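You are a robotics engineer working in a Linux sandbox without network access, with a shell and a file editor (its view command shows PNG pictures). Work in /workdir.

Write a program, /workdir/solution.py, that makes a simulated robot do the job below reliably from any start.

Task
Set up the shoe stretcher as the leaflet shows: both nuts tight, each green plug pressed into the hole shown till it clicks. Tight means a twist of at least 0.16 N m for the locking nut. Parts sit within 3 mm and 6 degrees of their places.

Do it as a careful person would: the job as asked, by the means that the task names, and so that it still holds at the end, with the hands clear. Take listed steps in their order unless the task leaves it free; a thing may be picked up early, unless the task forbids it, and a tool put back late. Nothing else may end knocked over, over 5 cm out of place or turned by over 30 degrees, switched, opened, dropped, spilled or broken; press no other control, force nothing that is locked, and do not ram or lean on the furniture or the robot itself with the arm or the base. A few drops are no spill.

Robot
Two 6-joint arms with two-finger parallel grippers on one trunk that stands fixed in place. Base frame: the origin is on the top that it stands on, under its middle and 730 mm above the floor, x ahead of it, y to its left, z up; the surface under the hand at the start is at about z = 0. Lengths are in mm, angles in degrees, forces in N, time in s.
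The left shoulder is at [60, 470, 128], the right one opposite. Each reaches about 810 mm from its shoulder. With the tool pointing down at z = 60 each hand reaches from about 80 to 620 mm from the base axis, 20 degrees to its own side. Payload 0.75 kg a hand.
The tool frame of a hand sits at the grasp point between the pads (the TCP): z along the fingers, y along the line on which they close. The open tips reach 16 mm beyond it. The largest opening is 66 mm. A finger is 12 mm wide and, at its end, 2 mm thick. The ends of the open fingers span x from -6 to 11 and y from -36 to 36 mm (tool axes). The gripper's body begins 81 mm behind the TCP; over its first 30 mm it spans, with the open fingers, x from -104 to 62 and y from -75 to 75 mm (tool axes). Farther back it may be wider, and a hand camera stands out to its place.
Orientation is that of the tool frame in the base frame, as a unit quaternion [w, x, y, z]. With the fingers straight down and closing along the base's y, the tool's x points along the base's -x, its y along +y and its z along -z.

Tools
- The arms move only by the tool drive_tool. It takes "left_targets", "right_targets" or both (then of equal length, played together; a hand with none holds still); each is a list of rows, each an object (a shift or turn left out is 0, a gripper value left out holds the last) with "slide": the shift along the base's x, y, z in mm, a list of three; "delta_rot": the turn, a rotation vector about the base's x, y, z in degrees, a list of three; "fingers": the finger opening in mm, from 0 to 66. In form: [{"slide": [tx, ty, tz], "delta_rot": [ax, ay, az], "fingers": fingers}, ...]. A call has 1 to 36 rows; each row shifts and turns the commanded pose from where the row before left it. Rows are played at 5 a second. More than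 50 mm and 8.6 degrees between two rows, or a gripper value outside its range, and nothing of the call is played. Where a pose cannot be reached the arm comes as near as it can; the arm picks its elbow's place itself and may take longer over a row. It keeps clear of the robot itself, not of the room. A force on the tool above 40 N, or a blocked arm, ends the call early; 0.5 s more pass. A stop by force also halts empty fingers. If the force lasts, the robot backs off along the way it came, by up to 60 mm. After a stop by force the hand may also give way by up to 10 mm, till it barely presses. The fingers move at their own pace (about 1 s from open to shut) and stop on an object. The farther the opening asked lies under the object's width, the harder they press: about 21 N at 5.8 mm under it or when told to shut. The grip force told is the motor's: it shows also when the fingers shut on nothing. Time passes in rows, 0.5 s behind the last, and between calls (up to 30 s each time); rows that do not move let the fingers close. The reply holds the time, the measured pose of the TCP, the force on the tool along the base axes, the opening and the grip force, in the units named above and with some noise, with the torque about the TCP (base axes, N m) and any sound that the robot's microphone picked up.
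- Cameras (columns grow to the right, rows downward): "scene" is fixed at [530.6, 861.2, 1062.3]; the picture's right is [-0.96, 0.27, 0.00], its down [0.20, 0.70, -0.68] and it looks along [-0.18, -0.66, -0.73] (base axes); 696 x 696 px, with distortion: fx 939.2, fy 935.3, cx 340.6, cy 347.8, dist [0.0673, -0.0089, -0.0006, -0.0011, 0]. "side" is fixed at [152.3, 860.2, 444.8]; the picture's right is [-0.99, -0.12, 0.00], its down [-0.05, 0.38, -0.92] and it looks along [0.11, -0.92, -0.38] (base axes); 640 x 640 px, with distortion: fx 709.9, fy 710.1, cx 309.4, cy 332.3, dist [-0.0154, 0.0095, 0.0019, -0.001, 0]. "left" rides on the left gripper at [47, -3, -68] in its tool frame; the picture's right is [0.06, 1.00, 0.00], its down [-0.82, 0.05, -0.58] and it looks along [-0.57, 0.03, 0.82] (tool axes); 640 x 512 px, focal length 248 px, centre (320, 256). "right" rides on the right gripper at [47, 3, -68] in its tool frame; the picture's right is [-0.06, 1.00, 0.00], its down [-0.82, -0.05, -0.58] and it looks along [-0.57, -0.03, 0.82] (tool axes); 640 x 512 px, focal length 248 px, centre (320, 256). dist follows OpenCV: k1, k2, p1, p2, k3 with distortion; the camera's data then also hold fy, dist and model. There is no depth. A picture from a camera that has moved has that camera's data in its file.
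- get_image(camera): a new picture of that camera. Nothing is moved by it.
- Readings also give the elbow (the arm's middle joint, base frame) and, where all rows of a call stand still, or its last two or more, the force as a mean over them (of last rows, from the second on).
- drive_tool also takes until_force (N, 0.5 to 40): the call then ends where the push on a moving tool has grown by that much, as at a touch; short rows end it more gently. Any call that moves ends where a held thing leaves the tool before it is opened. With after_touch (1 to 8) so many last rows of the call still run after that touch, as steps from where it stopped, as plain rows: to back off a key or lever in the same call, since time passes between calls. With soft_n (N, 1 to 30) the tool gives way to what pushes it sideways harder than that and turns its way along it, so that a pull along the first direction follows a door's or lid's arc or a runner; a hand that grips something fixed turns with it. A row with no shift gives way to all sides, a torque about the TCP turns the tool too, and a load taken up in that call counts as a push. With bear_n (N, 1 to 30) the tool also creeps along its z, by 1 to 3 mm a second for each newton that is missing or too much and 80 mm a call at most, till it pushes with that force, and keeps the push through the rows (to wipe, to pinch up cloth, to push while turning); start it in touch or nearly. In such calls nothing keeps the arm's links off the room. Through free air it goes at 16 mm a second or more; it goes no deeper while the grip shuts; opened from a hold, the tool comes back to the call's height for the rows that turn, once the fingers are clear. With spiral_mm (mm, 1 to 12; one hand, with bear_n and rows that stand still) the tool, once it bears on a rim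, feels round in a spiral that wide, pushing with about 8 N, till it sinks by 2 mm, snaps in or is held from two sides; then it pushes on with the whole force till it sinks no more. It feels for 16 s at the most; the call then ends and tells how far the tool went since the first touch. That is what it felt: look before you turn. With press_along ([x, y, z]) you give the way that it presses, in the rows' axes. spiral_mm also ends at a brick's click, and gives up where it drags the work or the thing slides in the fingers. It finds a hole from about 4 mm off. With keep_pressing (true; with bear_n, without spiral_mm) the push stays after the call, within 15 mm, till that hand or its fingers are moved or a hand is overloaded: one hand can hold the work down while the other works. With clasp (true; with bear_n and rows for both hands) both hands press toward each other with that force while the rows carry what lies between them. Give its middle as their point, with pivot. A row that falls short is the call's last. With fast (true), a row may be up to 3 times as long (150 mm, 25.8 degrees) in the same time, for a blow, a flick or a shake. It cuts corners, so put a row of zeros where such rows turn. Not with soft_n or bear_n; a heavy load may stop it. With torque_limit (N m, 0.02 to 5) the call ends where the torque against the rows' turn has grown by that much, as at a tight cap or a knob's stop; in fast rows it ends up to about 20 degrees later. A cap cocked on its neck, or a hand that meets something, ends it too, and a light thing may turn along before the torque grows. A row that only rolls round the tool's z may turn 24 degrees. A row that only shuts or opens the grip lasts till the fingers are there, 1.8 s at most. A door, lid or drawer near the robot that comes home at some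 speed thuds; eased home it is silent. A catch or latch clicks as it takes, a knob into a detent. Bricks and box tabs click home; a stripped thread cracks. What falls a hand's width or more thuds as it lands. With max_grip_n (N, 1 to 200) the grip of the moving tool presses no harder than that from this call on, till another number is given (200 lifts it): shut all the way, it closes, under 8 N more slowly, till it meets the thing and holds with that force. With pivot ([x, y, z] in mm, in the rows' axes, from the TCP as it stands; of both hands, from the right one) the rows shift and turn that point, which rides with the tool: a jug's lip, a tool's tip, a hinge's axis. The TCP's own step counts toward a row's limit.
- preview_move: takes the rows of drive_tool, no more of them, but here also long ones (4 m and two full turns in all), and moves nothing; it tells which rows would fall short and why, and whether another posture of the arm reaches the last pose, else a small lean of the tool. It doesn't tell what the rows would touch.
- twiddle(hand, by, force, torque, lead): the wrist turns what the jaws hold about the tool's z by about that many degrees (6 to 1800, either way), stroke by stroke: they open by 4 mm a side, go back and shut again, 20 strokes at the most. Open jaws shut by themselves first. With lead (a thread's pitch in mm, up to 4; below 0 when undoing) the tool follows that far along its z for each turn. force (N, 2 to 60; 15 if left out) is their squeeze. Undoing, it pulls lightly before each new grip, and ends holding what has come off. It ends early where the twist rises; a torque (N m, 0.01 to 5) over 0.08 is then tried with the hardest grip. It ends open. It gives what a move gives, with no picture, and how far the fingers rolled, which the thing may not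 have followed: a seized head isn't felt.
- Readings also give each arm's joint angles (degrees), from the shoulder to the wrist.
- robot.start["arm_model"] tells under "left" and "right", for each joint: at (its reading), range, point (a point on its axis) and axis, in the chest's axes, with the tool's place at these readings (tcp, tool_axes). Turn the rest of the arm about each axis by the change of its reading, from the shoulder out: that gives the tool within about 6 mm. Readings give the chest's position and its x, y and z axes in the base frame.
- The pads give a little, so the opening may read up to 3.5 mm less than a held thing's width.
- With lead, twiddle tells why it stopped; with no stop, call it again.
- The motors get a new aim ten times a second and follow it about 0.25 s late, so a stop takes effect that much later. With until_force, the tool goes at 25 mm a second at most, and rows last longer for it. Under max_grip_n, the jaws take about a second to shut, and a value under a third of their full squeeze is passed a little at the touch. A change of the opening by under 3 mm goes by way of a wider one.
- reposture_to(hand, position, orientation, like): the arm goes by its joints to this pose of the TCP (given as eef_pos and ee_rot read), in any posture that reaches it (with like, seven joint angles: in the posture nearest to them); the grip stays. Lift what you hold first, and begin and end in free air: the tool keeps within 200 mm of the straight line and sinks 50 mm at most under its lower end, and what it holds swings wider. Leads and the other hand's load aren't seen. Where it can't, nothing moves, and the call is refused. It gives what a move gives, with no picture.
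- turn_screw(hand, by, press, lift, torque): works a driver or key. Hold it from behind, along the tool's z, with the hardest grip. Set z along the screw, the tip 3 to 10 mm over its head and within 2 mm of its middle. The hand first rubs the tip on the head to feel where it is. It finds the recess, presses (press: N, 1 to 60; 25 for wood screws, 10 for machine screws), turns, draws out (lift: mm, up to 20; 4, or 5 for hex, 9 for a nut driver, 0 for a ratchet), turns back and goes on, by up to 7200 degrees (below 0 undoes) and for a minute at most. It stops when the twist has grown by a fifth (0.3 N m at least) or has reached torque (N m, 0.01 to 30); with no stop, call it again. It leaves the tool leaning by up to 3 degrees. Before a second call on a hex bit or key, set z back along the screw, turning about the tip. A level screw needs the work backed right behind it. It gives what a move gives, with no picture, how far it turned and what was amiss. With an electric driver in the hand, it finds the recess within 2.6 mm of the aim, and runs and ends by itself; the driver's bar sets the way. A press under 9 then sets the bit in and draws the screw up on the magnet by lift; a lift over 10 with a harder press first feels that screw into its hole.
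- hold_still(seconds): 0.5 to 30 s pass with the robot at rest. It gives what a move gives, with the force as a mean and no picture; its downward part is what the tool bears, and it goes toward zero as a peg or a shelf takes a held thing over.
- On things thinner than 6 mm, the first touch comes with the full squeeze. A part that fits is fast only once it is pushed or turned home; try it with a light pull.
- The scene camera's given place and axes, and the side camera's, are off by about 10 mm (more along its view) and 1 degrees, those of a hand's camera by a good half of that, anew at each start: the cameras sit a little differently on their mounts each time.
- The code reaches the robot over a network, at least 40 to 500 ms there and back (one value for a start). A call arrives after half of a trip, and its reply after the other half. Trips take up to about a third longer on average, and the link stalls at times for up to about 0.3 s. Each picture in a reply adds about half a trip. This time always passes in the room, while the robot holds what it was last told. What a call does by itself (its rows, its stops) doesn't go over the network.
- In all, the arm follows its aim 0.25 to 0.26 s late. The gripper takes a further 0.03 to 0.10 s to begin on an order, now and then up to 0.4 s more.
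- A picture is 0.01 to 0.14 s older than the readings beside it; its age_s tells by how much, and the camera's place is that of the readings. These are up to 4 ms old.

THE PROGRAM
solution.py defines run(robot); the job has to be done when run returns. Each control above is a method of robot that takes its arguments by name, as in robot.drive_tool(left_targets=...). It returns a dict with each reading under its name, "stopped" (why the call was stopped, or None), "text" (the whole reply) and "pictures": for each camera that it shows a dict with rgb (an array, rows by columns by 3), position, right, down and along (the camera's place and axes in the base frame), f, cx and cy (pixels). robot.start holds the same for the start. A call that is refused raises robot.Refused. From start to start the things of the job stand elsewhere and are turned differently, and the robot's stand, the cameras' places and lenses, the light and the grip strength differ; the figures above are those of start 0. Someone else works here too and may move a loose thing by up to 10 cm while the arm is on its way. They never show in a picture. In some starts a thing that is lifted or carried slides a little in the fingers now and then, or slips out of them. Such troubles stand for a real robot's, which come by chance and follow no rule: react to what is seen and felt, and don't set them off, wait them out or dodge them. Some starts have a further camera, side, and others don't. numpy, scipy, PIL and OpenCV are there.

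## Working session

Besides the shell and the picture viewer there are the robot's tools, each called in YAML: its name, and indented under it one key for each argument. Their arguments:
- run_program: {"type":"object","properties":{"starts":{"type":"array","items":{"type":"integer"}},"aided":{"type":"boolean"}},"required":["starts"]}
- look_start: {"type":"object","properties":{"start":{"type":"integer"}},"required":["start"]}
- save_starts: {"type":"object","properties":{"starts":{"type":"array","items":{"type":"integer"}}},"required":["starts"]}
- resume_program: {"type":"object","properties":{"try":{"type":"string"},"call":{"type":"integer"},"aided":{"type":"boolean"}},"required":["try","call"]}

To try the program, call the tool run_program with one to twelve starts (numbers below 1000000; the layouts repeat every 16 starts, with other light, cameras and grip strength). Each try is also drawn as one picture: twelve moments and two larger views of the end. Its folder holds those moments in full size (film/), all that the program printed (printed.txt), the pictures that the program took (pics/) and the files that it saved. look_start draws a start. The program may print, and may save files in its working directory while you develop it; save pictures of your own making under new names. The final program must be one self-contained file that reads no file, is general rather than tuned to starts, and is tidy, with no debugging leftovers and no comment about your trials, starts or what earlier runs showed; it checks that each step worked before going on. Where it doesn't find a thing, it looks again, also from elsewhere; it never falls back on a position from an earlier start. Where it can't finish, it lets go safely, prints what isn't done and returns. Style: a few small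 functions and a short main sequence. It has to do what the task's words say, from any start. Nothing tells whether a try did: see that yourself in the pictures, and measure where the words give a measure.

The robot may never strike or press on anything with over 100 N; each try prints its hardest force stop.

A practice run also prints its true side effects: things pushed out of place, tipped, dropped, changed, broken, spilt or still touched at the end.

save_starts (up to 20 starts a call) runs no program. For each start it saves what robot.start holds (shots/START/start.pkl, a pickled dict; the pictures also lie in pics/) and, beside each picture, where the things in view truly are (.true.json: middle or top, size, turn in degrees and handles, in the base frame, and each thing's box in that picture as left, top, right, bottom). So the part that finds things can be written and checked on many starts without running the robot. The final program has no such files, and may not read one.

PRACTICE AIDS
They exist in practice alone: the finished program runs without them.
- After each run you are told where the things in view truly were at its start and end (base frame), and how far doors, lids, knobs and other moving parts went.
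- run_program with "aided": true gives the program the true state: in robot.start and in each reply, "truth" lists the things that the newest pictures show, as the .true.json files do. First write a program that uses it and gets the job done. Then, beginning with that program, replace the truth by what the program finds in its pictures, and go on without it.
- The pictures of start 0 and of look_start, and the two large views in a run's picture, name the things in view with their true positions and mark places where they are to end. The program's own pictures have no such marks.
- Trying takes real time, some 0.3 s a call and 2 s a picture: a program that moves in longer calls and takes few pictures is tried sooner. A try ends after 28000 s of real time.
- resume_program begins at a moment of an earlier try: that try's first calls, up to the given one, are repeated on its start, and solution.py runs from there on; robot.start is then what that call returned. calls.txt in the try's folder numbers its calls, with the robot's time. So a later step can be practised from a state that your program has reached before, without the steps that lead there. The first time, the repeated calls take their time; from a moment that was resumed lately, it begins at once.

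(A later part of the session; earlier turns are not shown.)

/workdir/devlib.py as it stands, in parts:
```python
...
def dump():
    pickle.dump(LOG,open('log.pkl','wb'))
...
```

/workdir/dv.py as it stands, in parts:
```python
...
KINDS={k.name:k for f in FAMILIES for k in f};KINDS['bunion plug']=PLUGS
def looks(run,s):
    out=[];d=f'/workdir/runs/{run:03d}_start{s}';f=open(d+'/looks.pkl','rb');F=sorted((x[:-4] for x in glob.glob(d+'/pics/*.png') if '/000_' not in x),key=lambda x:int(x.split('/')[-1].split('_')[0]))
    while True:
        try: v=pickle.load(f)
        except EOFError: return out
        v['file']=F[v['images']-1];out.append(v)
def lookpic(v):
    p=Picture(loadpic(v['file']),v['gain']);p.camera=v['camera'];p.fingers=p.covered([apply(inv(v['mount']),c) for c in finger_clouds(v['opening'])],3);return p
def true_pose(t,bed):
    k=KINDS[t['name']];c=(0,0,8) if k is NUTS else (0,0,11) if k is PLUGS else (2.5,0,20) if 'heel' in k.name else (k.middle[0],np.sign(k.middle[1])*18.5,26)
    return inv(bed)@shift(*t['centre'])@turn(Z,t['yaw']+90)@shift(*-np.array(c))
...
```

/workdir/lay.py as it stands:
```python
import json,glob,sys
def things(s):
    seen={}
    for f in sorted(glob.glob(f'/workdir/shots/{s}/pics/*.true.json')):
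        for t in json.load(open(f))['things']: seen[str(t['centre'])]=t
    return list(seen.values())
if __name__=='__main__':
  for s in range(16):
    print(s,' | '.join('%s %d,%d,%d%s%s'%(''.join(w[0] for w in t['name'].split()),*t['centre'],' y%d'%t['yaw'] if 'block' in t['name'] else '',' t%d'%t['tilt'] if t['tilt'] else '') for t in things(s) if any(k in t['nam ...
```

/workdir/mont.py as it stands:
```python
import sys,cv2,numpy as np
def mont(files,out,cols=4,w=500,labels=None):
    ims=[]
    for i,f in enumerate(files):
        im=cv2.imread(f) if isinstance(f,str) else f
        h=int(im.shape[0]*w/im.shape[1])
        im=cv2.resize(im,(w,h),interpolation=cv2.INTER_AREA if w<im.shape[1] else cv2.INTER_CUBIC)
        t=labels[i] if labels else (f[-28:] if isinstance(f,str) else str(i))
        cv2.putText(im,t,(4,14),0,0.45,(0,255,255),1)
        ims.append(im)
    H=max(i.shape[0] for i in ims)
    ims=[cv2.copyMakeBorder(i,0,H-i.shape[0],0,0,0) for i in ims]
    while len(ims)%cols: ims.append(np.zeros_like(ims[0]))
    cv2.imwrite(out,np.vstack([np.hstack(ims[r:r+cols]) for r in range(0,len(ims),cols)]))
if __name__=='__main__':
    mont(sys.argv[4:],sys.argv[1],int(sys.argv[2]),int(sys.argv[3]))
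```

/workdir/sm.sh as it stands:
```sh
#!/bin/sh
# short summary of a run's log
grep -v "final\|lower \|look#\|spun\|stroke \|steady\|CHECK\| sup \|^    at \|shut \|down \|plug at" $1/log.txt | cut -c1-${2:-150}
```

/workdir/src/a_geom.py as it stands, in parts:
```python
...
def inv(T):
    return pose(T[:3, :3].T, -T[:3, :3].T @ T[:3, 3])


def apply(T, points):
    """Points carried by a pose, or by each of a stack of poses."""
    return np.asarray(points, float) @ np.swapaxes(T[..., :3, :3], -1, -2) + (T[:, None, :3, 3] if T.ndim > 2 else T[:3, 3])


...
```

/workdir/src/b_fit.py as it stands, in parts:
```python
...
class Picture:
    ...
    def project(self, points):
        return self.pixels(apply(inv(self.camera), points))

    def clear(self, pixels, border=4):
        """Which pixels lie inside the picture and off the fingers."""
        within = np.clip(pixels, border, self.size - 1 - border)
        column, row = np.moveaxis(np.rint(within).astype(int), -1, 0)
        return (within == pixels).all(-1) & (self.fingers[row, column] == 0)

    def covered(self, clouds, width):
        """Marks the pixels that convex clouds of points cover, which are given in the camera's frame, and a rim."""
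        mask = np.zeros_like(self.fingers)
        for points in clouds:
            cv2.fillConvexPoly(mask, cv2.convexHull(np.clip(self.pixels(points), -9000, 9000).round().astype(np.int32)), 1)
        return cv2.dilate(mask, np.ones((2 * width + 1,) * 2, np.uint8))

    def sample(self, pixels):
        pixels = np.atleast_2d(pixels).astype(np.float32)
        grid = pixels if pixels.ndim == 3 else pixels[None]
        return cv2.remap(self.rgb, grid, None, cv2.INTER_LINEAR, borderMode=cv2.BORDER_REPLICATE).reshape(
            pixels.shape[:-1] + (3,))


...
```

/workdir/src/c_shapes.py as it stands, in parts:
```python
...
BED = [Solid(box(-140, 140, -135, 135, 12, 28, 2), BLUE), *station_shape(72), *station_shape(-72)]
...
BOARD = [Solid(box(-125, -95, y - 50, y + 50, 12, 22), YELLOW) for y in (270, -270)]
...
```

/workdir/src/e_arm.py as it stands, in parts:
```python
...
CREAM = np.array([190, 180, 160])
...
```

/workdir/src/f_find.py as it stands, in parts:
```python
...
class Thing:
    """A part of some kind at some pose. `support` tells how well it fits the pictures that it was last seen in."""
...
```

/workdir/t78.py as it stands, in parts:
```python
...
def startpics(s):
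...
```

```bash
cd /workdir && cat src/c_shapes.py src/f_find.py; cat dv.py; cat t78.py
```

```text
# ---------------------------------------------------------------- the shapes of things

def box(x0, x1, y0, y1, z0, z1, chamfer=0.0):
    c = chamfer
    return np.array([*itertools.product((x0, x1), (y0, y1), (z0, z1 - c)),
                     *itertools.product((x0 + c, x1 - c), (y0 + c, y1 - c), (z1,))], float)


def circle(radius, z, sides=20):
    angles = np.linspace(0, 2 * np.pi, sides + 1)
    return np.c_[radius * np.cos(angles), radius * np.sin(angles), np.full(sides + 1, z)]


def lathe(profile, sides=20):
    return np.vstack([circle(radius, z, sides)[1:] for radius, z in profile])


def along_edges(solids, spacing):
    """Points about `spacing` apart on the edges of convex pieces."""
    points = np.vstack([np.linspace(*solid.ends.swapaxes(0, 1), 24).reshape(-1, 3) for solid in solids])
    return points[np.unique(np.rint(points / spacing), axis=0, return_index=True)[1]]


def station_shape(y):
    wedge = [(x, y + side * half, z) for x, half in ((-60, 2.7), (-20.5, 7)) for side in (1, -1) for z in (40, 48.5)]
    return [Solid(box(-99, 133, y - 39.7, y + 39.7, 28, 40), YELLOW, 60),
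            Solid(box(85, 105, y - 5.8, y + 5.8, 40, 78, 2)),
            Solid(lathe([(4, 78), (4, 93), (3, 94)], 12) + [95, y, 0]),
            Solid(box(-70, -20, y + 20, y + 28, 40, 48, 2)),
            Solid(box(-70, -20, y - 28, y - 20, 40, 48, 2)),
            Solid(wedge, YELLOW, 60),
            Solid(lathe([(3.8, -20), (3.8, 50)], 8)[:, [2, 0, 1]] + [0, y, 44.5], DARK)]


BED = [Solid(box(-140, 140, -135, 135, 12, 28, 2), BLUE), *station_shape(72), *station_shape(-72)]
RACK_HOLES = [(-110, y) for y in (240, 300, -240, -300)]
BOARD = [Solid(box(-125, -95, y - 50, y + 50, 12, 22), YELLOW) for y in (270, -270)]
BOARD += [Mark(circle(4, 22, 12) + [x, y, 0], Z, DARK) for x, y in RACK_HOLES]
BOARD += [Mark([(x, -406, 12), (x, 406, 12)], Z, BLUE, 88, (0, 0, 12)) for x in (152, -152)]
BOARD += [Mark([(-152, y, z), (152, y, z)], facing * y * Y, BLUE, 89, (0, 0, z)) for y in (406, -406) for z, facing in ((12, -1), (24, 1))]
FURNITURE = np.array([(-155, 155, -420, 420, 12), (-155, 155, 406, 420, 24), (-155, 155, -420, -406, 24),
                      (-125, -95, 220, 320, 22), (-125, -95, -320, -220, 22), (-140, 140, -135, 135, 28),
                      *[(x0, x1, y - half, y + half, top) for y in (72, -72) for x0, x1, half, top in
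                        ((-99, 133, 40, 40), (-70, -20, 28, 48), (-20, 50, 4, 48), (85, 105, 6, 94))]], np.float32)
GRID = np.stack(np.meshgrid(np.arange(-450, 400, 2.0), np.arange(-750, 750, 2.0), indexing="ij"), -1)
FLOOR = np.max([top * ((GRID > (x0, y0)) & (GRID < (x1, y1))).all(-1) for x0, x1, y0, y1, top in FURNITURE], 0)


def cells_of(points):
    """The rows and columns of the grid's cells under the points."""
    index = np.rint((np.asarray(points)[..., :2] - GRID[0, 0]) / 2).astype(int)
    return tuple(np.moveaxis(np.clip(index, 0, np.subtract(FLOOR.shape, 1)), -1, 0))


def heel_shape(tint):
    """The origin lies under the slot, and the round side points along x."""
    arc = np.radians(np.linspace(-90, 90, 9))
    plan = np.r_[[(-32, 25.6), (-32, -25.6)], np.c_[4.1 + 27.9 * np.cos(arc), 25.6 * np.sin(arc)]]
    points = [(1.8 + scale * x, scale * y, z) for z, scale in ((0, 0.965), (5.6, 1.01), (29, 0.96), (40, 0.805)) for x, y in plan]
    slot = [(10.5 * a, 6.3 * b, 40) for a, b in ((1, 1), (1, -1), (-1, -1), (-1, 1), (1, 1))]
    return [Solid(points, tint, 50), Mark(slot, Z, DARK, inside=(0, 0, 40))]


def toe_holes(length, bulge):
    """The far and the near hole."""
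    return np.array([(-43, 16 * bulge, 40.6), (-85, 16 * bulge, 33)]) - [(0, 0, 1.3), (0, 0, 3)] * np.array(length < 130)


def toe_shape(length, bulge, tint):
    """The origin lies at the foot of the back end of the flat side, and the toe points along -x."""
    ribs = [(0, 31.1, 51.7), (0.12, 33.8, 49), (0.25, 36.2, 44.7), (0.4, 37.7, 41.6), (0.55, 38, 38.7), (0.7, 35.6, 34.3),
            (0.82, 30.4, 30), (0.92, 22.4, 25.6), (0.97, 14.3, 22.6), (1, 6.8, 17.6)]
    section = [(0, 0), (0, 1), (0.32, 1), (0.65, 0.953), (0.867, 0.828), (0.962, 0.657), (1, 0.29), (0.99, 0)]
    points = [(-length * along, bulge * width * a, height * b) for along, width, height in ribs for a, b in section]
    return [Solid(points, tint, 50)] + [Mark(circle(5.7, 0, 12) + hole, Z, DARK, 50) for hole in toe_holes(length, bulge)]


NUT = [Solid(lathe([(14.7, 4.5), (14.7, 14), (13.5, 16)], 24), PLAIN, 50), Solid(lathe([(8.2, 0), (8.2, 4.5)], 12), YELLOW),
       Mark(circle(6.7, 16.2), Z, YELLOW), Mark(circle(4.4, 16.2), Z, DARK),
       Mark(circle(8.2, 0), -Z, YELLOW), Mark(circle(4.4, 0), -Z, DARK)]
PLUG = [Solid(lathe([(9.9, 6.8), (9.9, 15.4), (9.1, 17.3), (7, 20.2), (3, 21.8)]), GREEN, 70),
        Solid(lathe([(2.9, 0), (2.9, 7)], 10))]

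FINGER_EDGE = np.array([(17.4, 18.1, -25), (8.6, 1, 16.3), (8.6, 0, 16.3), (-1.5, 0, 16.3), (-23.6, 6.2, -45)])
FINGER_PIECES = [np.r_[FINGER_EDGE, [(-1.5, 1, 16.3), (-23.6, 27, -45), (19, 5, -32), (19, 21, -32)]],
                 np.array([(x, y, z) for x, z in ((18, -28), (29, -40), (32, -52), (27, -66), (-30, -66), (-24, -45))
                           for y in (5 - (z + 28) / 10, 21 - (z + 28) / 2.2)]),
                 box(-30, 27, 8, 42, -81, -62)]


def finger_edges(opening):
    lines = []
    for side in (1, -1):
        line = (FINGER_EDGE + [0, opening / 2, 0]) * [1, side, 1]
        inside = np.array([0, side * (opening / 2 + 14), -30])
        lines += [Mark(part, (1, 0, -1), DARK, 170, inside) for part in (line[:2], line[2:])]
    return lines


def finger_clouds(opening):
    return [(piece + [0, opening / 2, 0]) * [1, side, 1] for piece in FINGER_PIECES for side in (1, -1)]


# ---------------------------------------------------------------- finding the parts

class Grip:
    """A way to pinch a part: at a point where it is so wide `across`, with the fingers opened so far around it and
    their tips passing the point by `overlap`. `cost` tells how much less handy it is than the best way."""

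    def __init__(self, point, width, opening, overlap, cost=0, across=Y):
        self.point, self.width, self.opening, self.overlap, self.cost, self.across = point, width, opening, overlap, cost, across


class Kind:
    """A kind of part. `looks` are the colour that gives it away, its body's tint, how much of that it shows at least,
    and the least support at which it counts as seen. `lean` is the tool's lean that shows it best when it is held."""

    def __init__(self, name, shape, looks, grips, count=1, lean=0):
        self.name, self.shape, self.body, self.count, self.round = name, shape, shape[0], count, count > 1
        self.sign, self.tint, self.least, self.needed = looks
        self.grips, self.lean = grips, lean
        self.skin = along_edges([piece for piece in shape if piece.planes is not None], 4)
        self.points = np.vstack([piece.points for piece in shape])
        self.middle = (self.body.points.min(0) + self.body.points.max(0)) / 2
        self.size = np.ptp(self.body.points, axis=0).max()
        on_end = X if self.middle[0] > -10 else -X
        self.ups = [turn(Y, angle)[:3, 2] for angle in (0, 90, 180, 45, 135)] if self.round else [Z, on_end, Y, -Y, -Z]

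    def resting(self, up, yaw, place):
        """The pose in which it lies on a place."""
        T = turn(Z, yaw) @ swing(up, Z) @ shift(*-self.middle)
        return shift(*place) @ shift(z=-apply(T, self.points)[:, 2].min()) @ T


class Thing:
    """A part of some kind at some pose. `support` tells how well it fits the pictures that it was last seen in."""

    def __init__(self, kind, pose, support=0.0, edges=0):
        self.kind, self.pose, self.support, self.middle = kind, pose, support, apply(pose, kind.middle)
        self.seen, self.score, self.tilt = support > kind.needed, (support - kind.needed) * edges, angle_between(pose[:3, 2], Z)

    def take(self, other):
        """Take over the pose and the support of another view of this part."""
        vars(self).update(vars(other))

    def fitted(self, pictures, spread, reaches, others=()):
        """The part as the pictures show it, if it is off by about so many mm and degrees and others may hide it."""
        kind, about = self.kind, shift(*self.middle)
        sights = [Sight(picture, kind.shape, inv(picture.camera) @ about, inv(about) @ self.pose,
                        [(other.kind.body, inv(picture.camera) @ other.pose) for other in others], 250) for picture in pictures]
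        fit = Fit(sights, spread_of(*spread), reaches)
        found = about @ fit.correction @ inv(about) @ self.pose
        pixels = [picture.project(apply(found, kind.middle + 0.7 * (kind.body.points - kind.middle))) for picture in pictures]
        colours = np.vstack([picture.sample(uv)[picture.clear(uv)] for picture, uv in zip(pictures, pixels)])
        coloured = len(colours) > 0 and np.percentile(traits(colours) @ kind.tint, 60) > kind.least
        return Thing(kind, found, fit.support if coloured and fit.count > 15 else 0.0, fit.count)

    def squared(self):
        """The same round part with its y axis level, and upright, on its side or upside down if it nearly is."""
        tilt = 90 * round(self.tilt / 90) if abs(self.tilt - 90 * round(self.tilt / 90)) < 7 else self.tilt
        yaw = heading(self.pose[:3, 2]) if tilt % 180 else 0
        return Thing(self.kind, shift(*self.middle) @ turn(Z, yaw) @ turn(Y, tilt) @ shift(*-self.kind.middle), self.support)

    def covers(self, point, margin):
        """Whether a point lies over or under the part."""
        corners = apply(self.pose, self.kind.points)[:, :2].astype(np.float32)
        return cv2.pointPolygonTest(cv2.convexHull(corners), tuple(map(float, point[:2])), True) > -margin


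def heel_kind(wood, tint, least):
    grips = [Grip((0, 0, 18), 52, 66, 8), Grip((0, 0, 28), 51, 59, 6, 2), Grip((0, 0, 31), 50, 59, 5, 5),
             Grip((-18, 0, 20), 40, 56, 8, across=Z)]
    return Kind(f"{wood} heel block", heel_shape(tint), (tint, tint, least, 0.6), grips)


def toe_kind(wood, tint, least, length, bulge):
    x = -0.43 * length
    grips = [Grip((x, 18.5 * bulge, 26), 37.5, 56, 6), Grip((x, 18.2 * bulge, 31), 37, 45, 5, 2),
             Grip((-63, 18.5 * bulge, 19.5), 39, 58, 6, across=Z)]
    name = f"{'long' if length > 130 else 'short'} {wood} toe block"
    return Kind(name, toe_shape(length, bulge, tint), (tint, tint, least, 0.7), grips)


PALE_BLOCKS, DARK_BLOCKS = ([heel_kind(*wood), toe_kind(*wood, 140, -side), toe_kind(*wood, 120, side)]
                            for wood, side in ((("pale", PALE, 0.05), 1), (("dark", RED, 0.115), -1)))
NUTS = Kind("locking nut", NUT, (BRASS, DARK, -0.015, 0.5), [Grip((0, 0, 10), 29, 44, 5), Grip((0, 0, 10), 29, 37, 4, 2)], 2)
PLUGS = Kind("plug", PLUG, (GREEN, GREEN, 0.12, 0.72), [Grip((0, 0, 13.5), 20, 35, 3.5), Grip((0, 0, 13.5), 20, 27, 3, 2)], 4, -15)
FAMILIES = [DARK_BLOCKS, PALE_BLOCKS, [PLUGS], [NUTS]]
WEDGES = [piece.points for piece in BED if piece.tint == YELLOW and piece.points[:, 2].max() > 45]


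def heights_with(things):
    """The heights of the furniture and of these parts, over the grid."""
    heights = FLOOR
    for thing in things:
        points, layers = apply(thing.pose, thing.kind.skin), np.zeros_like(FLOOR)
        for level in np.linspace(points[:, 2].min(), points[:, 2].max() - 2, 12):
            cells = np.transpose(cells_of(points[points[:, 2] >= level])[::-1]).astype(np.int32)
            cv2.fillConvexPoly(layers, cv2.convexHull(cells), level + 2)
        heights = np.maximum(heights, layers)
    return heights


def patches(kind, pictures, things, heights):
    """Places where the kind's sign stands out, other than on the known things; the clearest first."""
    places = np.dstack([GRID, heights])[60:330]
    cells = places + (10 if kind.round else 22) * Z
    known = WEDGES + [apply(thing.pose, thing.kind.points) for thing in things]
    contrast = np.zeros(cells.shape[:2])
    for picture in pictures:
        free = copy.copy(picture)
        clouds = [apply(inv(picture.camera), cloud) for cloud in known]
        free.fingers = picture.fingers | picture.covered([cloud for cloud in clouds if cloud[:, 2].min() > 0], 2)
        pixels = free.project(cells)
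        seen = (free.clear(pixels) & (unit(cells - free.camera[:3, 3])[..., 2] < -0.55)).astype(np.float32)
        level = np.zeros_like(seen)
        level[seen > 0] = traits(free.sample(pixels)[seen > 0]) @ kind.sign
        near, wide = (cv2.GaussianBlur(level, (0, 0), k) / (cv2.GaussianBlur(seen, (0, 0), k) + 0.05)
                      for k in np.array([1, 2.5]) * (3 if kind.round else 6))
        contrast = np.maximum(contrast, (near - wide) * seen)
    peaks = (contrast > 0.012) & (contrast == cv2.dilate(contrast, np.ones((13, 13))))
    return places[peaks][np.argsort(-contrast[peaks])]


def guesses(kind, ups, picture, place):
    """For each way to lie, the part near the place whose outline best fits the colours."""
    steps = np.linspace(-1, 1, 17) * max(0.4 * kind.size, 14)
    offsets = np.array(list(itertools.product(steps, steps, [0])))
    width = 0.05 * kind.size * picture.f / np.linalg.norm(place - picture.camera[:3, 3]) + 1
    for up in ups:
        for yaw in range(0, 360, 12 if not kind.round else 360 if abs(up[2]) > 0.99 else 30):
            T = kind.resting(up, yaw, place)
            points, normals, tints = outline(picture, kind.shape, inv(picture.camera) @ T, most=60)
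            if len(points) < 10:
                yield Thing(kind, T)
                continue
            pixels = picture.project(apply(T, points) + offsets[:, None])
            change = traits(picture.sample(pixels - width * normals)) - traits(picture.sample(pixels + width * normals))
            change = np.where(tints.any(1), (change * tints).sum(2) / 0.04, np.minimum(abs(change[..., 3]), 0.6))
            score = (np.clip(change, -0.5, 1) * picture.clear(pixels)).mean(1)
            yield Thing(kind, shift(*offsets[score.argmax()]) @ T, score.max())


def views_of(place, radius, pictures):
    """The pictures that show most of a place, the best first."""
    def worth(picture):
        shown = picture.clear(picture.project(np.vstack([circle(k * radius, 15) for k in (0.4, 1)]) + place)).mean()
        sight = picture.camera[:3, 3] - place
        return shown ** 2 * max(unit(sight)[2], 0) * 300 / np.linalg.norm(sight)

    return [picture for picture in sorted(pictures, key=worth, reverse=True) if worth(picture) > 0.15]


def best_fit(kinds, pictures, place, thorough):
    """The part at the place that best fits the pictures, of any of the kinds; if thorough, also a toppled block."""
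    fits = []
    for kind in kinds:
        for ups in [kind.ups] if kind.round else [[up] for up in kind.ups[:5 if thorough else 1]]:
            fits += [guess.fitted(pictures, (8, 8, 6, 10, 10, 10), (6, 4, 2.5) if kind.round else (10, 6, 4, 2.5))
                     for guess in sorted(guesses(kind, ups, pictures[0], place), key=lambda guess: -guess.support)[:3]]
    TRIED.append((place, fits))  #D
    return max((fit for fit in fits if fit.covers(place, 5)), default=Thing(kinds[0], np.eye(4)),
               key=lambda fit: fit.support - 0.06 * (fit.tilt > 30 and not fit.kind.round))


def way_of_lying(kind, pictures, place, others):
    """The round part near the place, lying in the way that best fits close pictures from several sides.
    It rests on the place, unless the pictures together show it clearly higher or lower."""
    fits = [[guess.fitted([picture], (3, 3, 1.5, 8, 8, 8), (6, 4, 2.5), others)
             for guess in guesses(kind, kind.ups, picture, place)] for picture in pictures]
    TRIED.append((place, list(zip(*fits))))  #D
    best = max(zip(*fits), key=lambda same: sum(fit.score for fit in same))
    lying = max(best, key=lambda fit: fit.score)
    between = Thing(kind, shift(*np.mean([fit.middle for fit in best], 0) - lying.middle) @ lying.pose)
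    sunk = between.fitted(pictures, (4, 4, 8, 3, 3, 3), (14, 8, 4, 2.5), others)
    note("      sunk %.2f %.2f" % (lying.support, sunk.support), (sunk.middle - lying.middle).round(1))  #D
    return (sunk if sunk.seen and abs(sunk.middle - lying.middle)[2] > 4.5 else lying).squared()


def missing(kinds, things):
    return [kind for kind in kinds if sum(thing.kind is kind for thing in things) < kind.count]


def search(kinds, pictures, things, thorough=False, under=()):
    """Add to the things those of the kinds that are still missing and show in the pictures, also on the parts `under`."""
    def vacant(point, margin):
        return not any(thing.covers(point, margin) for thing in things if thing not in under)

    doubtful = []
    for place in patches(kinds[0], pictures, [thing for thing in things if thing not in under], heights_with(under))[:25]:
        views = views_of(place, 0.6 * max(kind.size for kind in kinds), pictures)[:2]
        if missing(kinds, things) and views and vacant(place, 5):
            best = best_fit(missing(kinds, things), views, place, thorough)
            if best.seen and vacant(best.middle, 0):
                (things if best.support > 0.82 else doubtful).append(best)
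    for thing in sorted(doubtful, key=lambda thing: -thing.support):
        if missing([thing.kind], things) and vacant(thing.middle, 0):
            things.append(thing)
TRIED = []  #D
import os
os.environ['OPENBLAS_NUM_THREADS']='1'
import glob,pickle,json,time,sys
for _f in sorted(glob.glob('/workdir/src/[a-y]_*.py')): exec(compile(open(_f).read(),_f,'exec'))
from mont import mont
np.set_printoptions(precision=2, suppress=True, linewidth=200)
def camT(p): return pose(Rotation.from_matrix(np.array([p['right'],p['down'],p['along']],float).T).as_matrix(),p['position'])
def toolT(r,h):
    q=r[h+'_ee_rot'];return pose(Rotation.from_quat([*q[1:],q[0]]).as_matrix(),r[h+'_eef_pos'])
def loadpic(f):
    d=json.load(open(f+'.json'));d['rgb']=cv2.imread(f+'.png')[...,::-1];return d
def draw(pic,items,s=1.0,pad=20,crop=False,gamma=.75):
    """items: (shape, seen_as[, screens])"""
    U=[pic.pixels(apply(it[1],outline(pic,it[0],it[1],it[2] if len(it)>2 else (),3000)[0])) for it in items]
    im=(255*np.clip(pic.rgb[...,::-1]/255,0,1)**gamma).astype('u1');x0=y0=0
    if crop is not False:
        A=np.vstack(U) if crop is True else np.array(crop)
        if len(A):
            c=(A.min(0)+A.max(0))/2;r=int(min((A.max(0)-A.min(0)).max()/2+pad,255));x0,y0=np.clip(c-r,0,pic.size-2*r).astype(int);im=im[y0:y0+2*r,x0:x0+2*r]
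    if s>20: s=s/im.shape[1]
    c=cv2.resize(im,None,fx=s,fy=s,interpolation=cv2.INTER_CUBIC)
    for k,uv in enumerate(U):
        for p in (uv-[x0,y0]+.5)*s-.5: cv2.circle(c,tuple(np.round(p*8).astype(int)),5,[(255,0,255),(255,255,0),(0,0,255),(0,255,255)][k%4],-1,cv2.LINE_AA,3)
    return c
def views(run,s):
    out=[]
    for v in pickle.load(open(f'/workdir/runs/{run:03d}_start{s}/log.pkl','rb')):
        if 'rgb' not in v: continue
        p=Picture(dict(rgb=v['rgb'],f=247.7,cx=320,cy=256),v.get('gain',1.0));p.camera=v['camera'];p.fingers=np.unpackbits(v['fingers']).reshape(512,640);v['pic']=p;out.append(v)
    return out
def crop(p,centre,r,w=400,gamma=.8):
    c=apply(inv(p.camera),centre);uv=p.pixels(c);k=r/c[2]*p.f;s=w/(2*k)
    M=np.array([[s,0,w/2-s*uv[0]],[0,s,w/2-s*uv[1]]]);im=(255*np.clip(p.rgb[...,::-1]/255,0,1)**gamma).astype('u1')
    return cv2.warpAffine(im,M,(w,w),flags=cv2.INTER_CUBIC)[::-1,::-1].copy()
KINDS={k.name:k for f in FAMILIES for k in f};KINDS['bunion plug']=PLUGS
def looks(run,s):
    out=[];d=f'/workdir/runs/{run:03d}_start{s}';f=open(d+'/looks.pkl','rb');F=sorted((x[:-4] for x in glob.glob(d+'/pics/*.png') if '/000_' not in x),key=lambda x:int(x.split('/')[-1].split('_')[0]))
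    while True:
        try: v=pickle.load(f)
        except EOFError: return out
        v['file']=F[v['images']-1];out.append(v)
def lookpic(v):
    p=Picture(loadpic(v['file']),v['gain']);p.camera=v['camera'];p.fingers=p.covered([apply(inv(v['mount']),c) for c in finger_clouds(v['opening'])],3);return p
def true_pose(t,bed):
    k=KINDS[t['name']];c=(0,0,8) if k is NUTS else (0,0,11) if k is PLUGS else (2.5,0,20) if 'heel' in k.name else (k.middle[0],np.sign(k.middle[1])*18.5,26)
    return inv(bed)@shift(*t['centre'])@turn(Z,t['yaw']+90)@shift(*-np.array(c))
def note(*a): pass
def loadcheck(f):
    d=pickle.load(open(f,'rb'));bench=Bench.__new__(Bench);bench.arms=[]
    for a in d['arms']:
        arm=Arm.__new__(Arm);vars(arm).update(a,robot=None,chain=Chain(a['side']),held=None);arm.mishaps=[];bench.arms.append(arm)
    bench.things=[Thing(KINDS[n],T,s) for n,T,s in d['things']];bench.busy=bench.arms[d['busy']];bench.lost=None;bench.landmarks=BED+BOARD;goals=leaflet()
    bench.bed=d['truthbed']
    for g,i in zip(goals,d['goals']): g.thing=bench.things[i[0]] if i else None
    return bench,goals
def rawlooks(run,s):
    out=[];f=open(f'/workdir/runs/{run:03d}_start{s}/looks.pkl','rb')
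    while True:
        try: out.append(pickle.load(f))
        except EOFError: return out
# start pictures -> located, white-balanced; fits of the blocks at their true poses
from dv import *
from t42 import R_,truth_bed
from lay import things as layout
def startpics(s):
    f=f'tmp/sp{s}.pkl';st=pickle.load(open(f'shots/{s}/start.pkl','rb'))
    if not os.path.exists(f):
        R=R_();R.start=st;out=[]
        for name,side in (('left',1),('right',-1)):
            a=Arm(R,name,side);p=a.mounted(Picture(st['pictures'][name]))
            if a.find_mount(p) and a.find_bed(p): out.append((name,a.gain,p.camera,np.packbits(p.fingers)))
        pickle.dump(out,open(f,'wb'))
    L=layout(s);bed=truth_bed(L);things=[Thing(KINDS[t['name']],true_pose(t,bed)) for t in L if t['name'] in KINDS and t['tilt']<3];out={}
    for name,gain,cam,fing in pickle.load(open(f,'rb')):
        p=Picture(st['pictures'][name],gain);p.camera=cam;p.fingers=np.unpackbits(fing).reshape(512,640);p.gain=gain;out[name]=p
    return out,things
def uv(c): return -np.diff(np.log(c+5),axis=-1)
def colours(p,t):
    px=p.project(apply(t.pose,t.kind.middle+0.7*(t.kind.body.points-t.kind.middle)));return p.sample(px)[p.clear(px)]
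if __name__=='__main__':
  for s in map(int,sys.argv[1:]):
    P,things=startpics(s)
    for name,p in P.items():
        out=''
        for w in ('pale','dark'):
            C=[colours(p,t) for t in things if w in t.kind.name];C=np.vstack(C) if C else []
            if len(C)>10: out+=' %s %s b%3.0f'%(w,np.median(uv(C),0),np.median(C[:,0]))+' '+str([round(float(f.support),2) for t in things if w in t.kind.name and (f:=t.fitted([p],(4,4,1,1.5,1.5,4),(7,4,2.5),[o for o in things if o is not t])).score!=0]).ljust(18)
        print(s,name[0],p.gain,out,flush=True)
```

```bash
cd /workdir && sh sm.sh runs/034_start100 260 | head -40; sh sm.sh runs/034_start251 260 | head -30; cat > t80.py <<'EOF'
from dv import *
L=looks(34,100)
for i,v in enumerate(L[:30]): print(i,v['file'].split('/')[-1],v['gain'],[k for k in v if k not in('file','gain')] if i==0 else '')
ims=[cv2.imread(v['file']+'.png') for v in L if 'left' in v['file']][3:12]
cv2.imwrite('tmp/a.png',np.vstack([np.hstack(ims[k:k+3]) for k in (0,3,6)]))
EOF
python3 t80.py
```

```text
  survey 0 [('dark heel block', 62.0, -355.0, 31.0, 1, 0.92), ('short dark toe block', -210.0, -140.0, 26.0, 0, 1.01), ('long dark toe block', 95.0, -177.0, 38.0, 0, 1.03), ('short pale toe block', 83.0, 194.0, 39.0, 6, 0.79), ('pale heel block', 62.0, 355.0, 
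  survey 1 [('dark heel block', 62.0, -355.0, 31.0, 1, 0.92), ('short dark toe block', -210.0, -140.0, 26.0, 0, 1.01), ('long dark toe block', 95.0, -177.0, 38.0, 0, 1.03), ('short pale toe block', 83.0, 194.0, 39.0, 6, 0.79), ('pale heel block', 62.0, 355.0, 
  move t160 pale heel block left [ 8.8  2.6  6.2 35.   0. ] [ 62. 355.  32.] -> [95. 72. 40.] tilt 2
  TROUBLE the pale heel block is not where it was
  survey 0 [('pale heel block', 57.0, 354.0, 35.0, 87, 0.67)]
  survey 1 [('pale heel block', 57.0, 354.0, 35.0, 87, 0.67)]
  survey 2 [('pale heel block', 57.0, 354.0, 35.0, 87, 0.67)]
  TROUBLE the pale heel block is not where it was
  survey 0 [('pale heel block', 57.0, 354.0, 37.0, 87, 0.7)]
  TROUBLE the pale heel block is not where it was
  survey 0 []
  survey 1 []
  survey 2 []
  survey 0 [('dark heel block', 62.0, -355.0, 31.0, 1, 0.92), ('short dark toe block', -210.0, -140.0, 26.0, 0, 1.01), ('long dark toe block', 95.0, -177.0, 38.0, 0, 1.03), ('short pale toe block', 83.0, 194.0, 39.0, 6, 0.79), ('plug', -207.0, 121.0, 14.0, 2, 
  survey 1 [('dark heel block', 62.0, -355.0, 31.0, 1, 0.92), ('short dark toe block', -210.0, -140.0, 26.0, 0, 1.01), ('long dark toe block', 95.0, -177.0, 38.0, 0, 1.03), ('short pale toe block', 83.0, 194.0, 39.0, 6, 0.79), ('plug', -207.0, 121.0, 14.0, 2, 
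  survey 0 [('dark heel block', 62.0, -355.0, 31.0, 1, 0.92), ('short dark toe block', -210.0, -140.0, 26.0, 0, 1.01), ('long dark toe block', 95.0, -177.0, 38.0, 0, 1.03), ('short pale toe block', 83.0, 194.0, 39.0, 6, 0.79), ('plug', -207.0, 121.0, 14.0, 2, 
  move t650 pale heel block left [  9.    2.6   6.4 -35.    0. ] [ 62. 355.  32.] -> [95. 72. 40.] tilt 1
  TROUBLE the pale heel block is not where it was
  survey 0 [('pale heel block', -201.0, 283.0, 24.0, 77, 0.62)]
  TROUBLE the pale heel block is not where it was
  survey 0 [('pale heel block', 67.0, 266.0, 37.0, 95, 0.7)]
  TROUBLE the pale heel block is not where it was
  survey 0 []
  survey 0 [('dark heel block', 62.0, -355.0, 31.0, 1, 0.94), ('short dark toe block', 40.0, -267.0, 37.0, 0, 1.02), ('long dark toe block', 30.0, -188.0, 37.0, 0, 1.01), ('short pale toe block', -197.0, -19.0, 26.0, 1, 1.0), ('long pale toe block', 29.0, 187.
  move t94 pale heel block left [ 2.8  0.6  2.2 15.   0. ] [ 62. 355.  32.] -> [95. 72. 40.] tilt 1
  TROUBLE the pale heel block is not where it was
  survey 0 [('pale heel block', 10.0, 653.0, 27.0, 93, 0.69)]
  TROUBLE the pale heel block is not where it was
  survey 0 []
  survey 1 [('pale heel block', 61.0, 356.0, 33.0, 2, 0.67)]
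  move t205 pale heel block left [  2.8   0.6   2.2 -20.    0. ] [ 61. 356.  33.] -> [95. 72. 40.] tilt 3
  TROUBLE the pale heel block is not where it was
  survey 0 [('pale heel block', 10.0, 652.0, 27.0, 94, 0.71)]
  TROUBLE the pale heel block is not where it was
  survey 0 []
  survey 1 [('pale heel block', -287.0, -294.0, 26.0, 93, 0.76)]
  TROUBLE the pale heel block is not where it was
  survey 0 [('pale heel block', -43.0, -421.0, 49.0, 86, 0.65)]
  TROUBLE the pale heel block is not where it was
  survey 0 [('pale heel block', -175.0, -337.0, 22.0, 159, 0.63)]
  TROUBLE the pale heel block is not where it was
  survey 0 [('pale heel block', -297.0, -283.0, 25.0, 99, 0.66)]
  TROUBLE the pale heel block is not where it was
  survey 0 [('pale heel block', -33.0, -431.0, 33.0, 167, 0.78)]
END t471 cpu 97 ['pale heel block', 'dark heel block', 'locking nut', 'locking nut', 'long pale toe block', 'short pale toe block', 'long dark toe block', 'short dark toe block', 'plug', 'plug', 'plug', 'plug']
0 012_left [0.75 0.71 0.72] ['n', 'hand', 'camera', 'mount', 'opening', 'tool', 'angles', 'held', 'truth', 'bed', 'call', 'images', 'support']
1 016_left [0.75 0.71 0.72] 
2 019_left [0.75 0.71 0.72] 
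3 026_right [0.84 0.88 0.92] 
4 029_right [0.84 0.88 0.92] 
5 032_right [0.84 0.88 0.92] 
6 036_right [0.84 0.88 0.92] 
7 039_right [0.84 0.88 0.92] 
8 041_right [0.84 0.88 0.92] 
9 044_right [0.84 0.88 0.92] 
10 046_right [0.84 0.88 0.92] 
11 049_right [0.84 0.88 0.92] 
12 053_left [0.75 0.71 0.72] 
13 055_left [0.75 0.71 0.72] 
14 058_left [0.75 0.71 0.72] 
15 061_left [0.75 0.71 0.72] 
16 063_left [0.75 0.71 0.72] 
17 066_left [0.75 0.71 0.72] 
18 071_right [0.84 0.88 0.92] 
19 073_right [0.84 0.88 0.92] 
20 076_right [0.84 0.88 0.92] 
21 078_right [0.84 0.88 0.92] 
22 080_right [0.84 0.88 0.92] 
23 083_right [0.84 0.88 0.92] 
24 088_left [0.75 0.71 0.72] 
25 093_left [0.75 0.71 0.72] 
26 096_left [0.75 0.71 0.72] 
27 099_left [0.75 0.71 0.72] 
28 101_left [0.75 0.71 0.72] 
29 103_left [0.75 0.71 0.72] 
```

View /workdir/tmp/a.png

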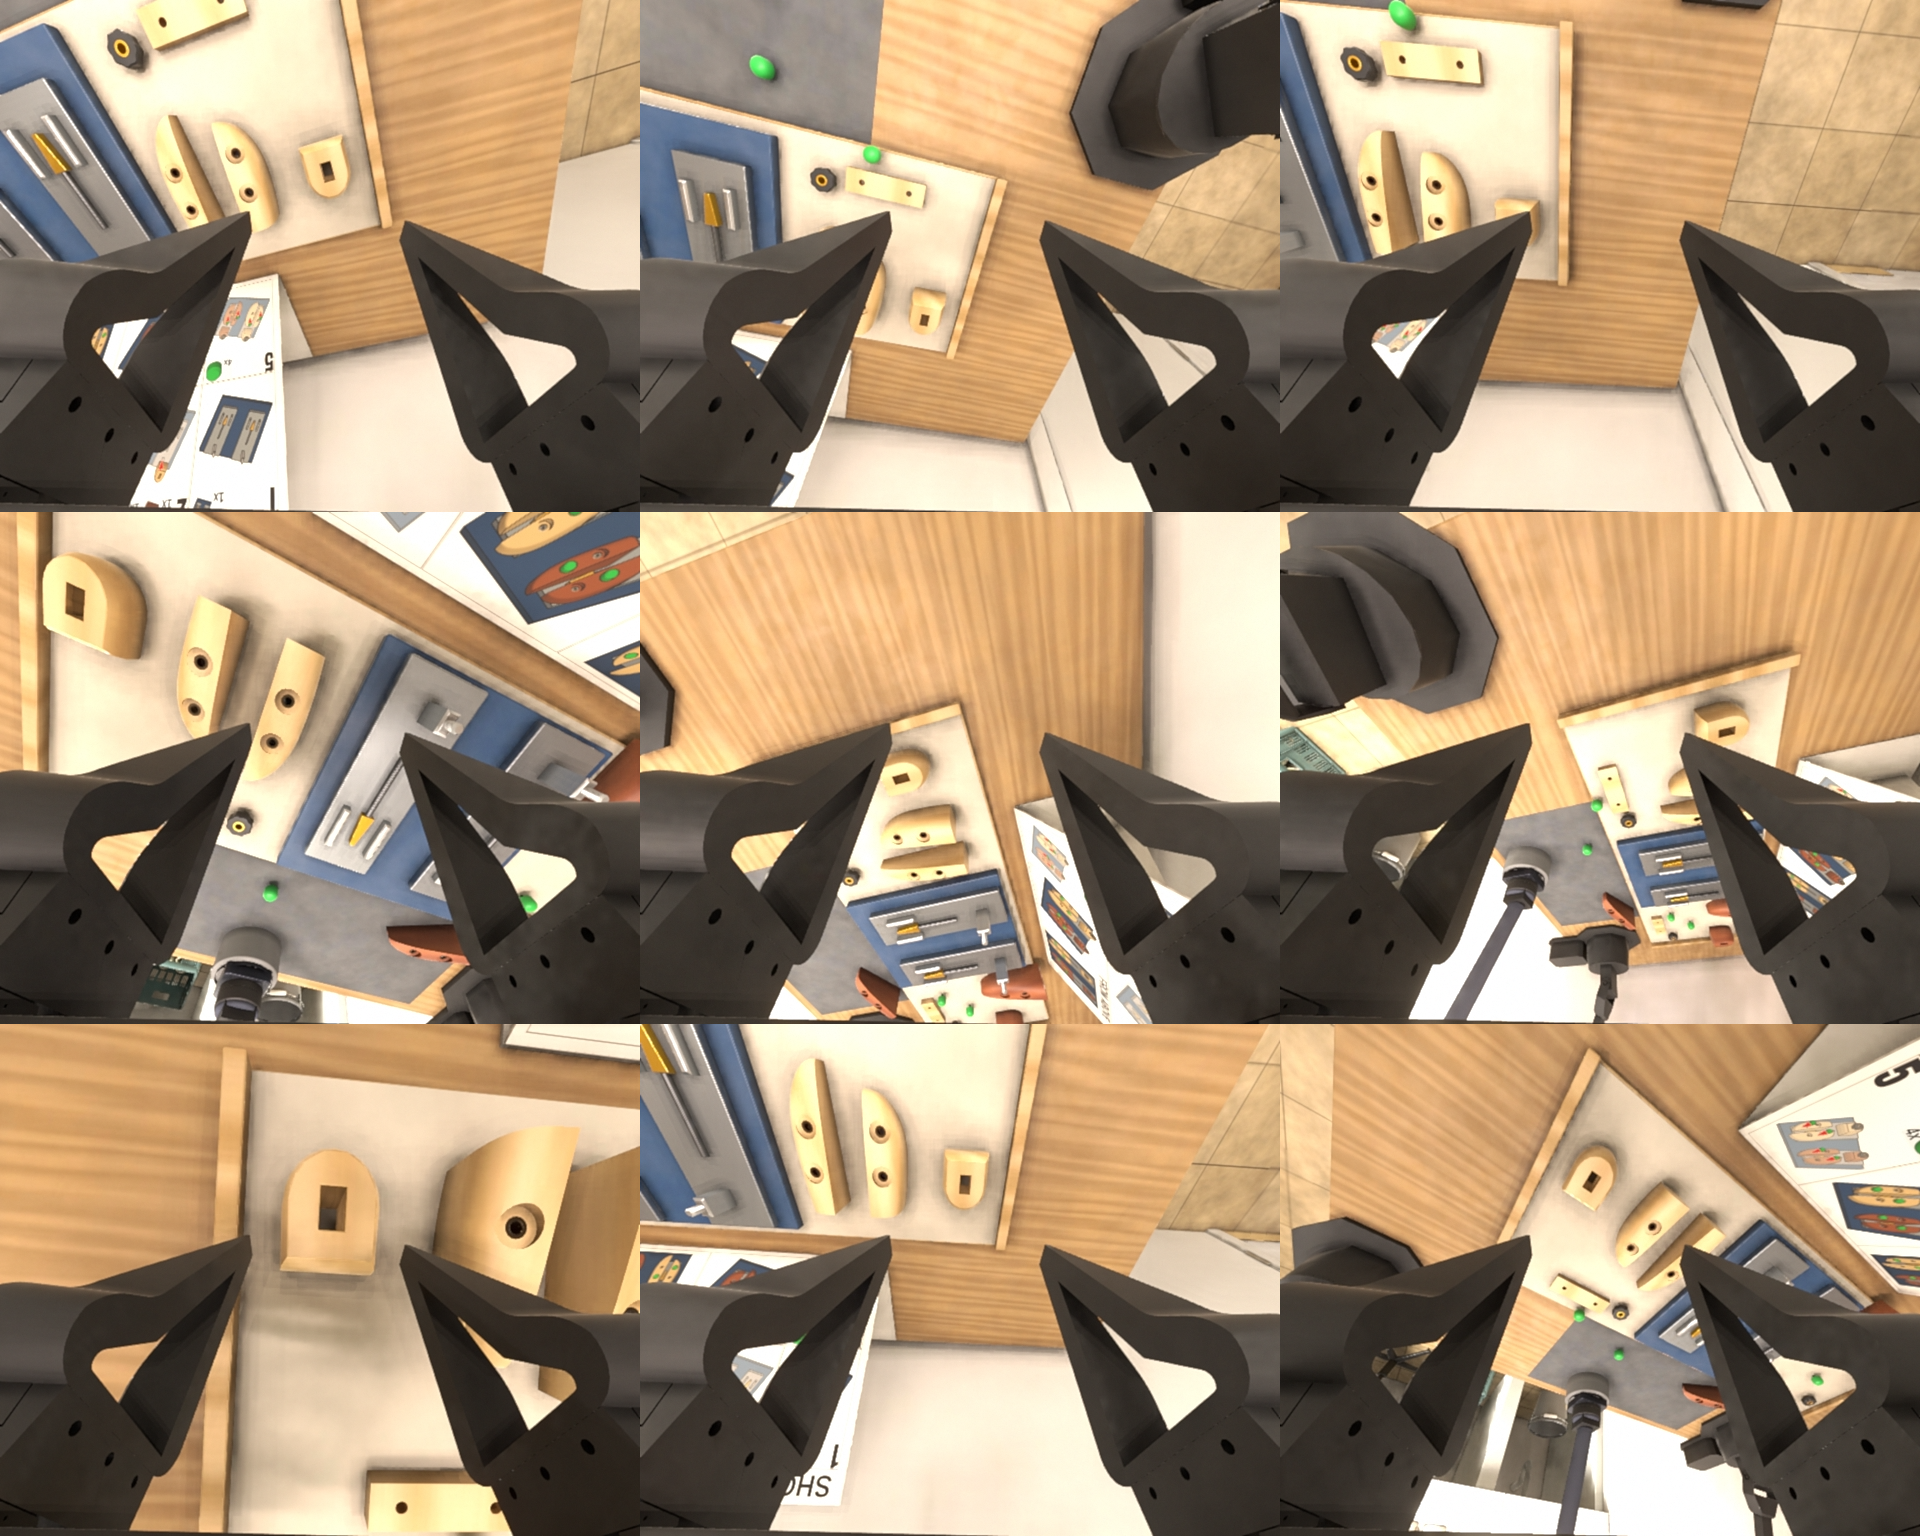

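```bash
cd /workdir && cat > t81.py <<'EOF'
from dv import *
def uv(c): return -np.diff(np.log(c+5),axis=-1)
pts=[(x, side * y, 12) for x in range(-145, 150, 5) for y in range(150, 400, 5) for side in (1, -1)]
for s,h in ((100,'left'),(251,'left'),(200,'left'),(100,'right'),(210,'right'),(236,'left')):
    L=[v for v in looks(34,s) if v['hand']==h][:14]
    C=[];P=[];D=[];B=[]
    for v in L:
        p=lookpic(v);p.rgb=p.rgb/v['gain'].astype('f4')
        th=[Thing(KINDS[t['name']],true_pose(t,v['bed'])) for t in v['truth'] if t['name'] in KINDS]
        free=copy.copy(p);cl=[apply(inv(p.camera),apply(t.pose,t.kind.points)) for t in th]+[apply(inv(p.camera),b.points) for b in BOARD[:2]+BED[:1]]
        free.fingers=p.fingers|p.covered([c for c in cl if c[:,2].min()>0],4)
        px=p.project(pts);c=p.sample(px)[free.clear(px)&(apply(inv(p.camera),pts)[:,2]>20)];C.append(c)
        for t in th:
            px=p.project(apply(t.pose,t.kind.middle+0.7*(t.kind.body.points-t.kind.middle)))
            if 'pale' in t.kind.name: P.append(p.sample(px)[p.clear(px)])
            if 'dark' in t.kind.name: D.append(p.sample(px)[p.clear(px)])
    print(s,h,L[0]['gain'],uv(CREAM/L[0]['gain']))
    for nm,C in (('board',C),('pale',P),('dark',D)):
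        if not C: continue
        C=np.vstack(C);o=''
        for a,b in ((60,120),(120,170),(170,200),(200,225),(225,240),(240,248),(248,256)):
            c=C[(C[:,0]>=a)&(C[:,0]<b)]
            if len(c)>8: o+=' | %d:%d %s'%(a,len(c),np.median(uv(c),0))
        print('  ',nm,o)
EOF
python3 t81.py; python3 -c "
import numpy as np
print(-np.diff(np.log(np.array([190,180,160])+5)))"
```

```text
100 left [0.75 0.71 0.72] [0.   0.13]
   board  | 60:18 [0.17 0.22] | 120:289 [0.15 0.2 ] | 170:852 [0.13 0.18] | 200:1654 [0.12 0.17] | 225:1810 [0.12 0.16] | 240:1147 [0.12 0.16] | 248:12170 [0.02 0.15]
   pale  | 60:35 [0.32 0.51] | 120:80 [0.28 0.44] | 170:109 [0.28 0.45] | 200:146 [0.24 0.42] | 225:107 [0.23 0.39] | 240:91 [0.22 0.38] | 248:1264 [0.05 0.34]
   dark  | 60:82 [0.53 0.36] | 120:132 [0.53 0.38] | 170:75 [0.54 0.36] | 200:79 [0.49 0.32] | 225:63 [0.49 0.32] | 240:32 [0.5  0.33] | 248:53 [0.43 0.32]
251 left [0.75 0.71 0.72] [0.   0.13]
   board  | 120:181 [0.09 0.18] | 170:562 [0.08 0.16] | 200:1669 [0.08 0.16] | 225:3632 [0.07 0.16] | 240:2714 [0.06 0.15] | 248:8718 [0.02 0.14]
   pale  | 60:15 [0.29 0.48] | 120:105 [0.23 0.43] | 170:101 [0.2  0.42] | 200:104 [0.19 0.39] | 225:98 [0.18 0.36] | 240:94 [0.17 0.37] | 248:524 [0.06 0.3 ]
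   dark  | 60:53 [0.54 0.4 ] | 120:68 [0.53 0.4 ] | 170:39 [0.48 0.35] | 200:16 [0.43 0.35]
200 left [0.84 1.   1.06] [0.22 0.17]
   board  | 60:60 [0.28 0.24] | 120:417 [0.24 0.21] | 170:961 [0.23 0.19] | 200:2029 [0.23 0.18] | 225:1933 [0.23 0.18] | 240:1568 [0.22 0.18] | 248:6501 [0.18 0.18]
   pale  | 60:124 [0.42 0.48] | 120:270 [0.39 0.46] | 170:128 [0.36 0.42] | 200:106 [0.35 0.4 ] | 225:83 [0.34 0.39] | 240:22 [0.33 0.4 ] | 248:412 [0.19 0.36]
   dark  | 60:58 [0.73 0.45] | 120:60 [0.7  0.46] | 170:35 [0.67 0.4 ] | 200:24 [0.62 0.4 ]
100 right [0.84 0.88 0.92] [0.1  0.16]
   board  | 60:20 [0.15 0.2 ] | 120:740 [0.12 0.18] | 170:3450 [0.12 0.17] | 200:8314 [0.11 0.16] | 225:5534 [0.1  0.16] | 240:932 [0.09 0.15] | 248:1961 [0.07 0.14]
   pale  | 60:41 [0.27 0.43] | 120:157 [0.31 0.48] | 170:58 [0.25 0.43] | 200:35 [0.22 0.37] | 225:35 [0.19 0.34] | 240:33 [0.16 0.32] | 248:108 [0.12 0.3 ]
   dark  | 60:253 [0.55 0.42] | 120:526 [0.55 0.37] | 170:485 [0.49 0.31] | 200:219 [0.45 0.31] | 225:43 [0.43 0.29]
210 right [1.29 0.92 0.76] [-0.27 -0.07]
   board  | 60:3271 [-0.27 -0.07] | 120:7723 [-0.27 -0.07]
   pale  | 60:125 [-0.11  0.22] | 120:74 [-0.15  0.13]
   dark  | 60:916 [0.16 0.12] | 120:25 [0.05 0.03]
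236 left [1.17 1.24 1.26] [0.11 0.13]
   board  | 60:720 [0.14 0.16] | 120:3425 [0.12 0.15] | 170:4267 [0.11 0.13] | 200:599 [0.11 0.13]
   pale  | 60:251 [0.26 0.41] | 120:330 [0.26 0.38] | 170:273 [0.23 0.36] | 200:189 [0.23 0.33] | 225:9 [0.21 0.28]
   dark  | 60:140 [0.56 0.38] | 120:32 [0.53 0.33]
[0.05264373 0.11441035]
```

```bash
cd /workdir && ls tmp/sp*.pkl | wc -l; cat > t82.py <<'EOF'
from t78 import *
S=sorted(int(f[6:-4]) for f in glob.glob('tmp/sp*.pkl'))
board=[(x, side * y, 12) for x in range(-145, 150, 10) for y in range(150, 220, 10) for side in (1, -1)]
plate=[(x, side * y, 40) for x in range(-10, 70, 4) for y in (40,45,50,55,90,95,100,105) for side in (1, -1)]
bed=[(x, y, 28) for x in range(-130, 130, 5) for y in (-15,0,15)]
R=[]
for s in S:
    P,th=startpics(s)
    for n,p in P.items():
        p.rgb=p.rgb/p.gain.astype('f4');row=[]
        for pts in (board,plate,bed):
            px=p.project(pts);c=p.sample(px)[p.clear(px)]
            if pts is board: c=c[c[:,2]>=np.median(c[:,2])]
            row.append(np.median(c,0) if len(c)>10 else np.full(3,np.nan))
        R.append((s,n,np.array(row)))
pickle.dump(R,open('tmp/wb.pkl','wb'))
A=np.array([r[2] for r in R]);ok=(A[:,0].max(1)<243)&np.isfinite(A).all((1,2))
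print(ok.sum(),len(A))
for k in (1,2):
    d=uv(A[:,k])-uv(A[:,0]);print(k,np.percentile(d[ok],[0,2,16,50,84,98,100],axis=0).T.round(3), np.percentile((A[:,k,1]/A[:,0,1])[ok],[0,2,16,50,84,98,100]))
for r,o in zip(R,ok):
    if not o: print(r[0],r[1][0],r[2][0],r[2][1],uv(r[2][0]),uv(r[2][1])-np.median((uv(A[:,1])-uv(A[:,0]))[ok],0))
EOF
time python3 t82.py
```

```text
116
213 218
1 [[-0.13 -0.1  -0.07 -0.06 -0.05 -0.04 -0.03]
 [-0.21 -0.17 -0.11 -0.1  -0.09 -0.08 -0.07]] [0.49 0.52 0.59 0.64 0.71 0.83 0.98]
2 [[-0.36 -0.34 -0.3  -0.26 -0.24 -0.22 -0.2 ]
 [-0.54 -0.45 -0.39 -0.36 -0.34 -0.33 -0.31]] [0.4  0.4  0.43 0.48 0.52 0.56 0.62]
100 l [254.62 245.89 208.85] [157.03 147.19 135.03] [0.03 0.16] [0.12 0.18]
206 r [247.23 233.54 197.45] [152.2  150.57 137.13] [0.06 0.16] [0.07 0.19]
251 l [249.16 229.34 192.13] [156.32 153.14 142.2 ] [0.08 0.17] [0.08 0.17]
257 r [247.56 222.56 195.52] [144.19 134.9  129.35] [0.1  0.13] [0.12 0.14]
270 r [250.34 233.69 201.47] [145.79 142.43 133.24] [0.07 0.15] [0.08 0.16]
real	0m2.308s
user	0m1.704s
sys	0m0.306s
```

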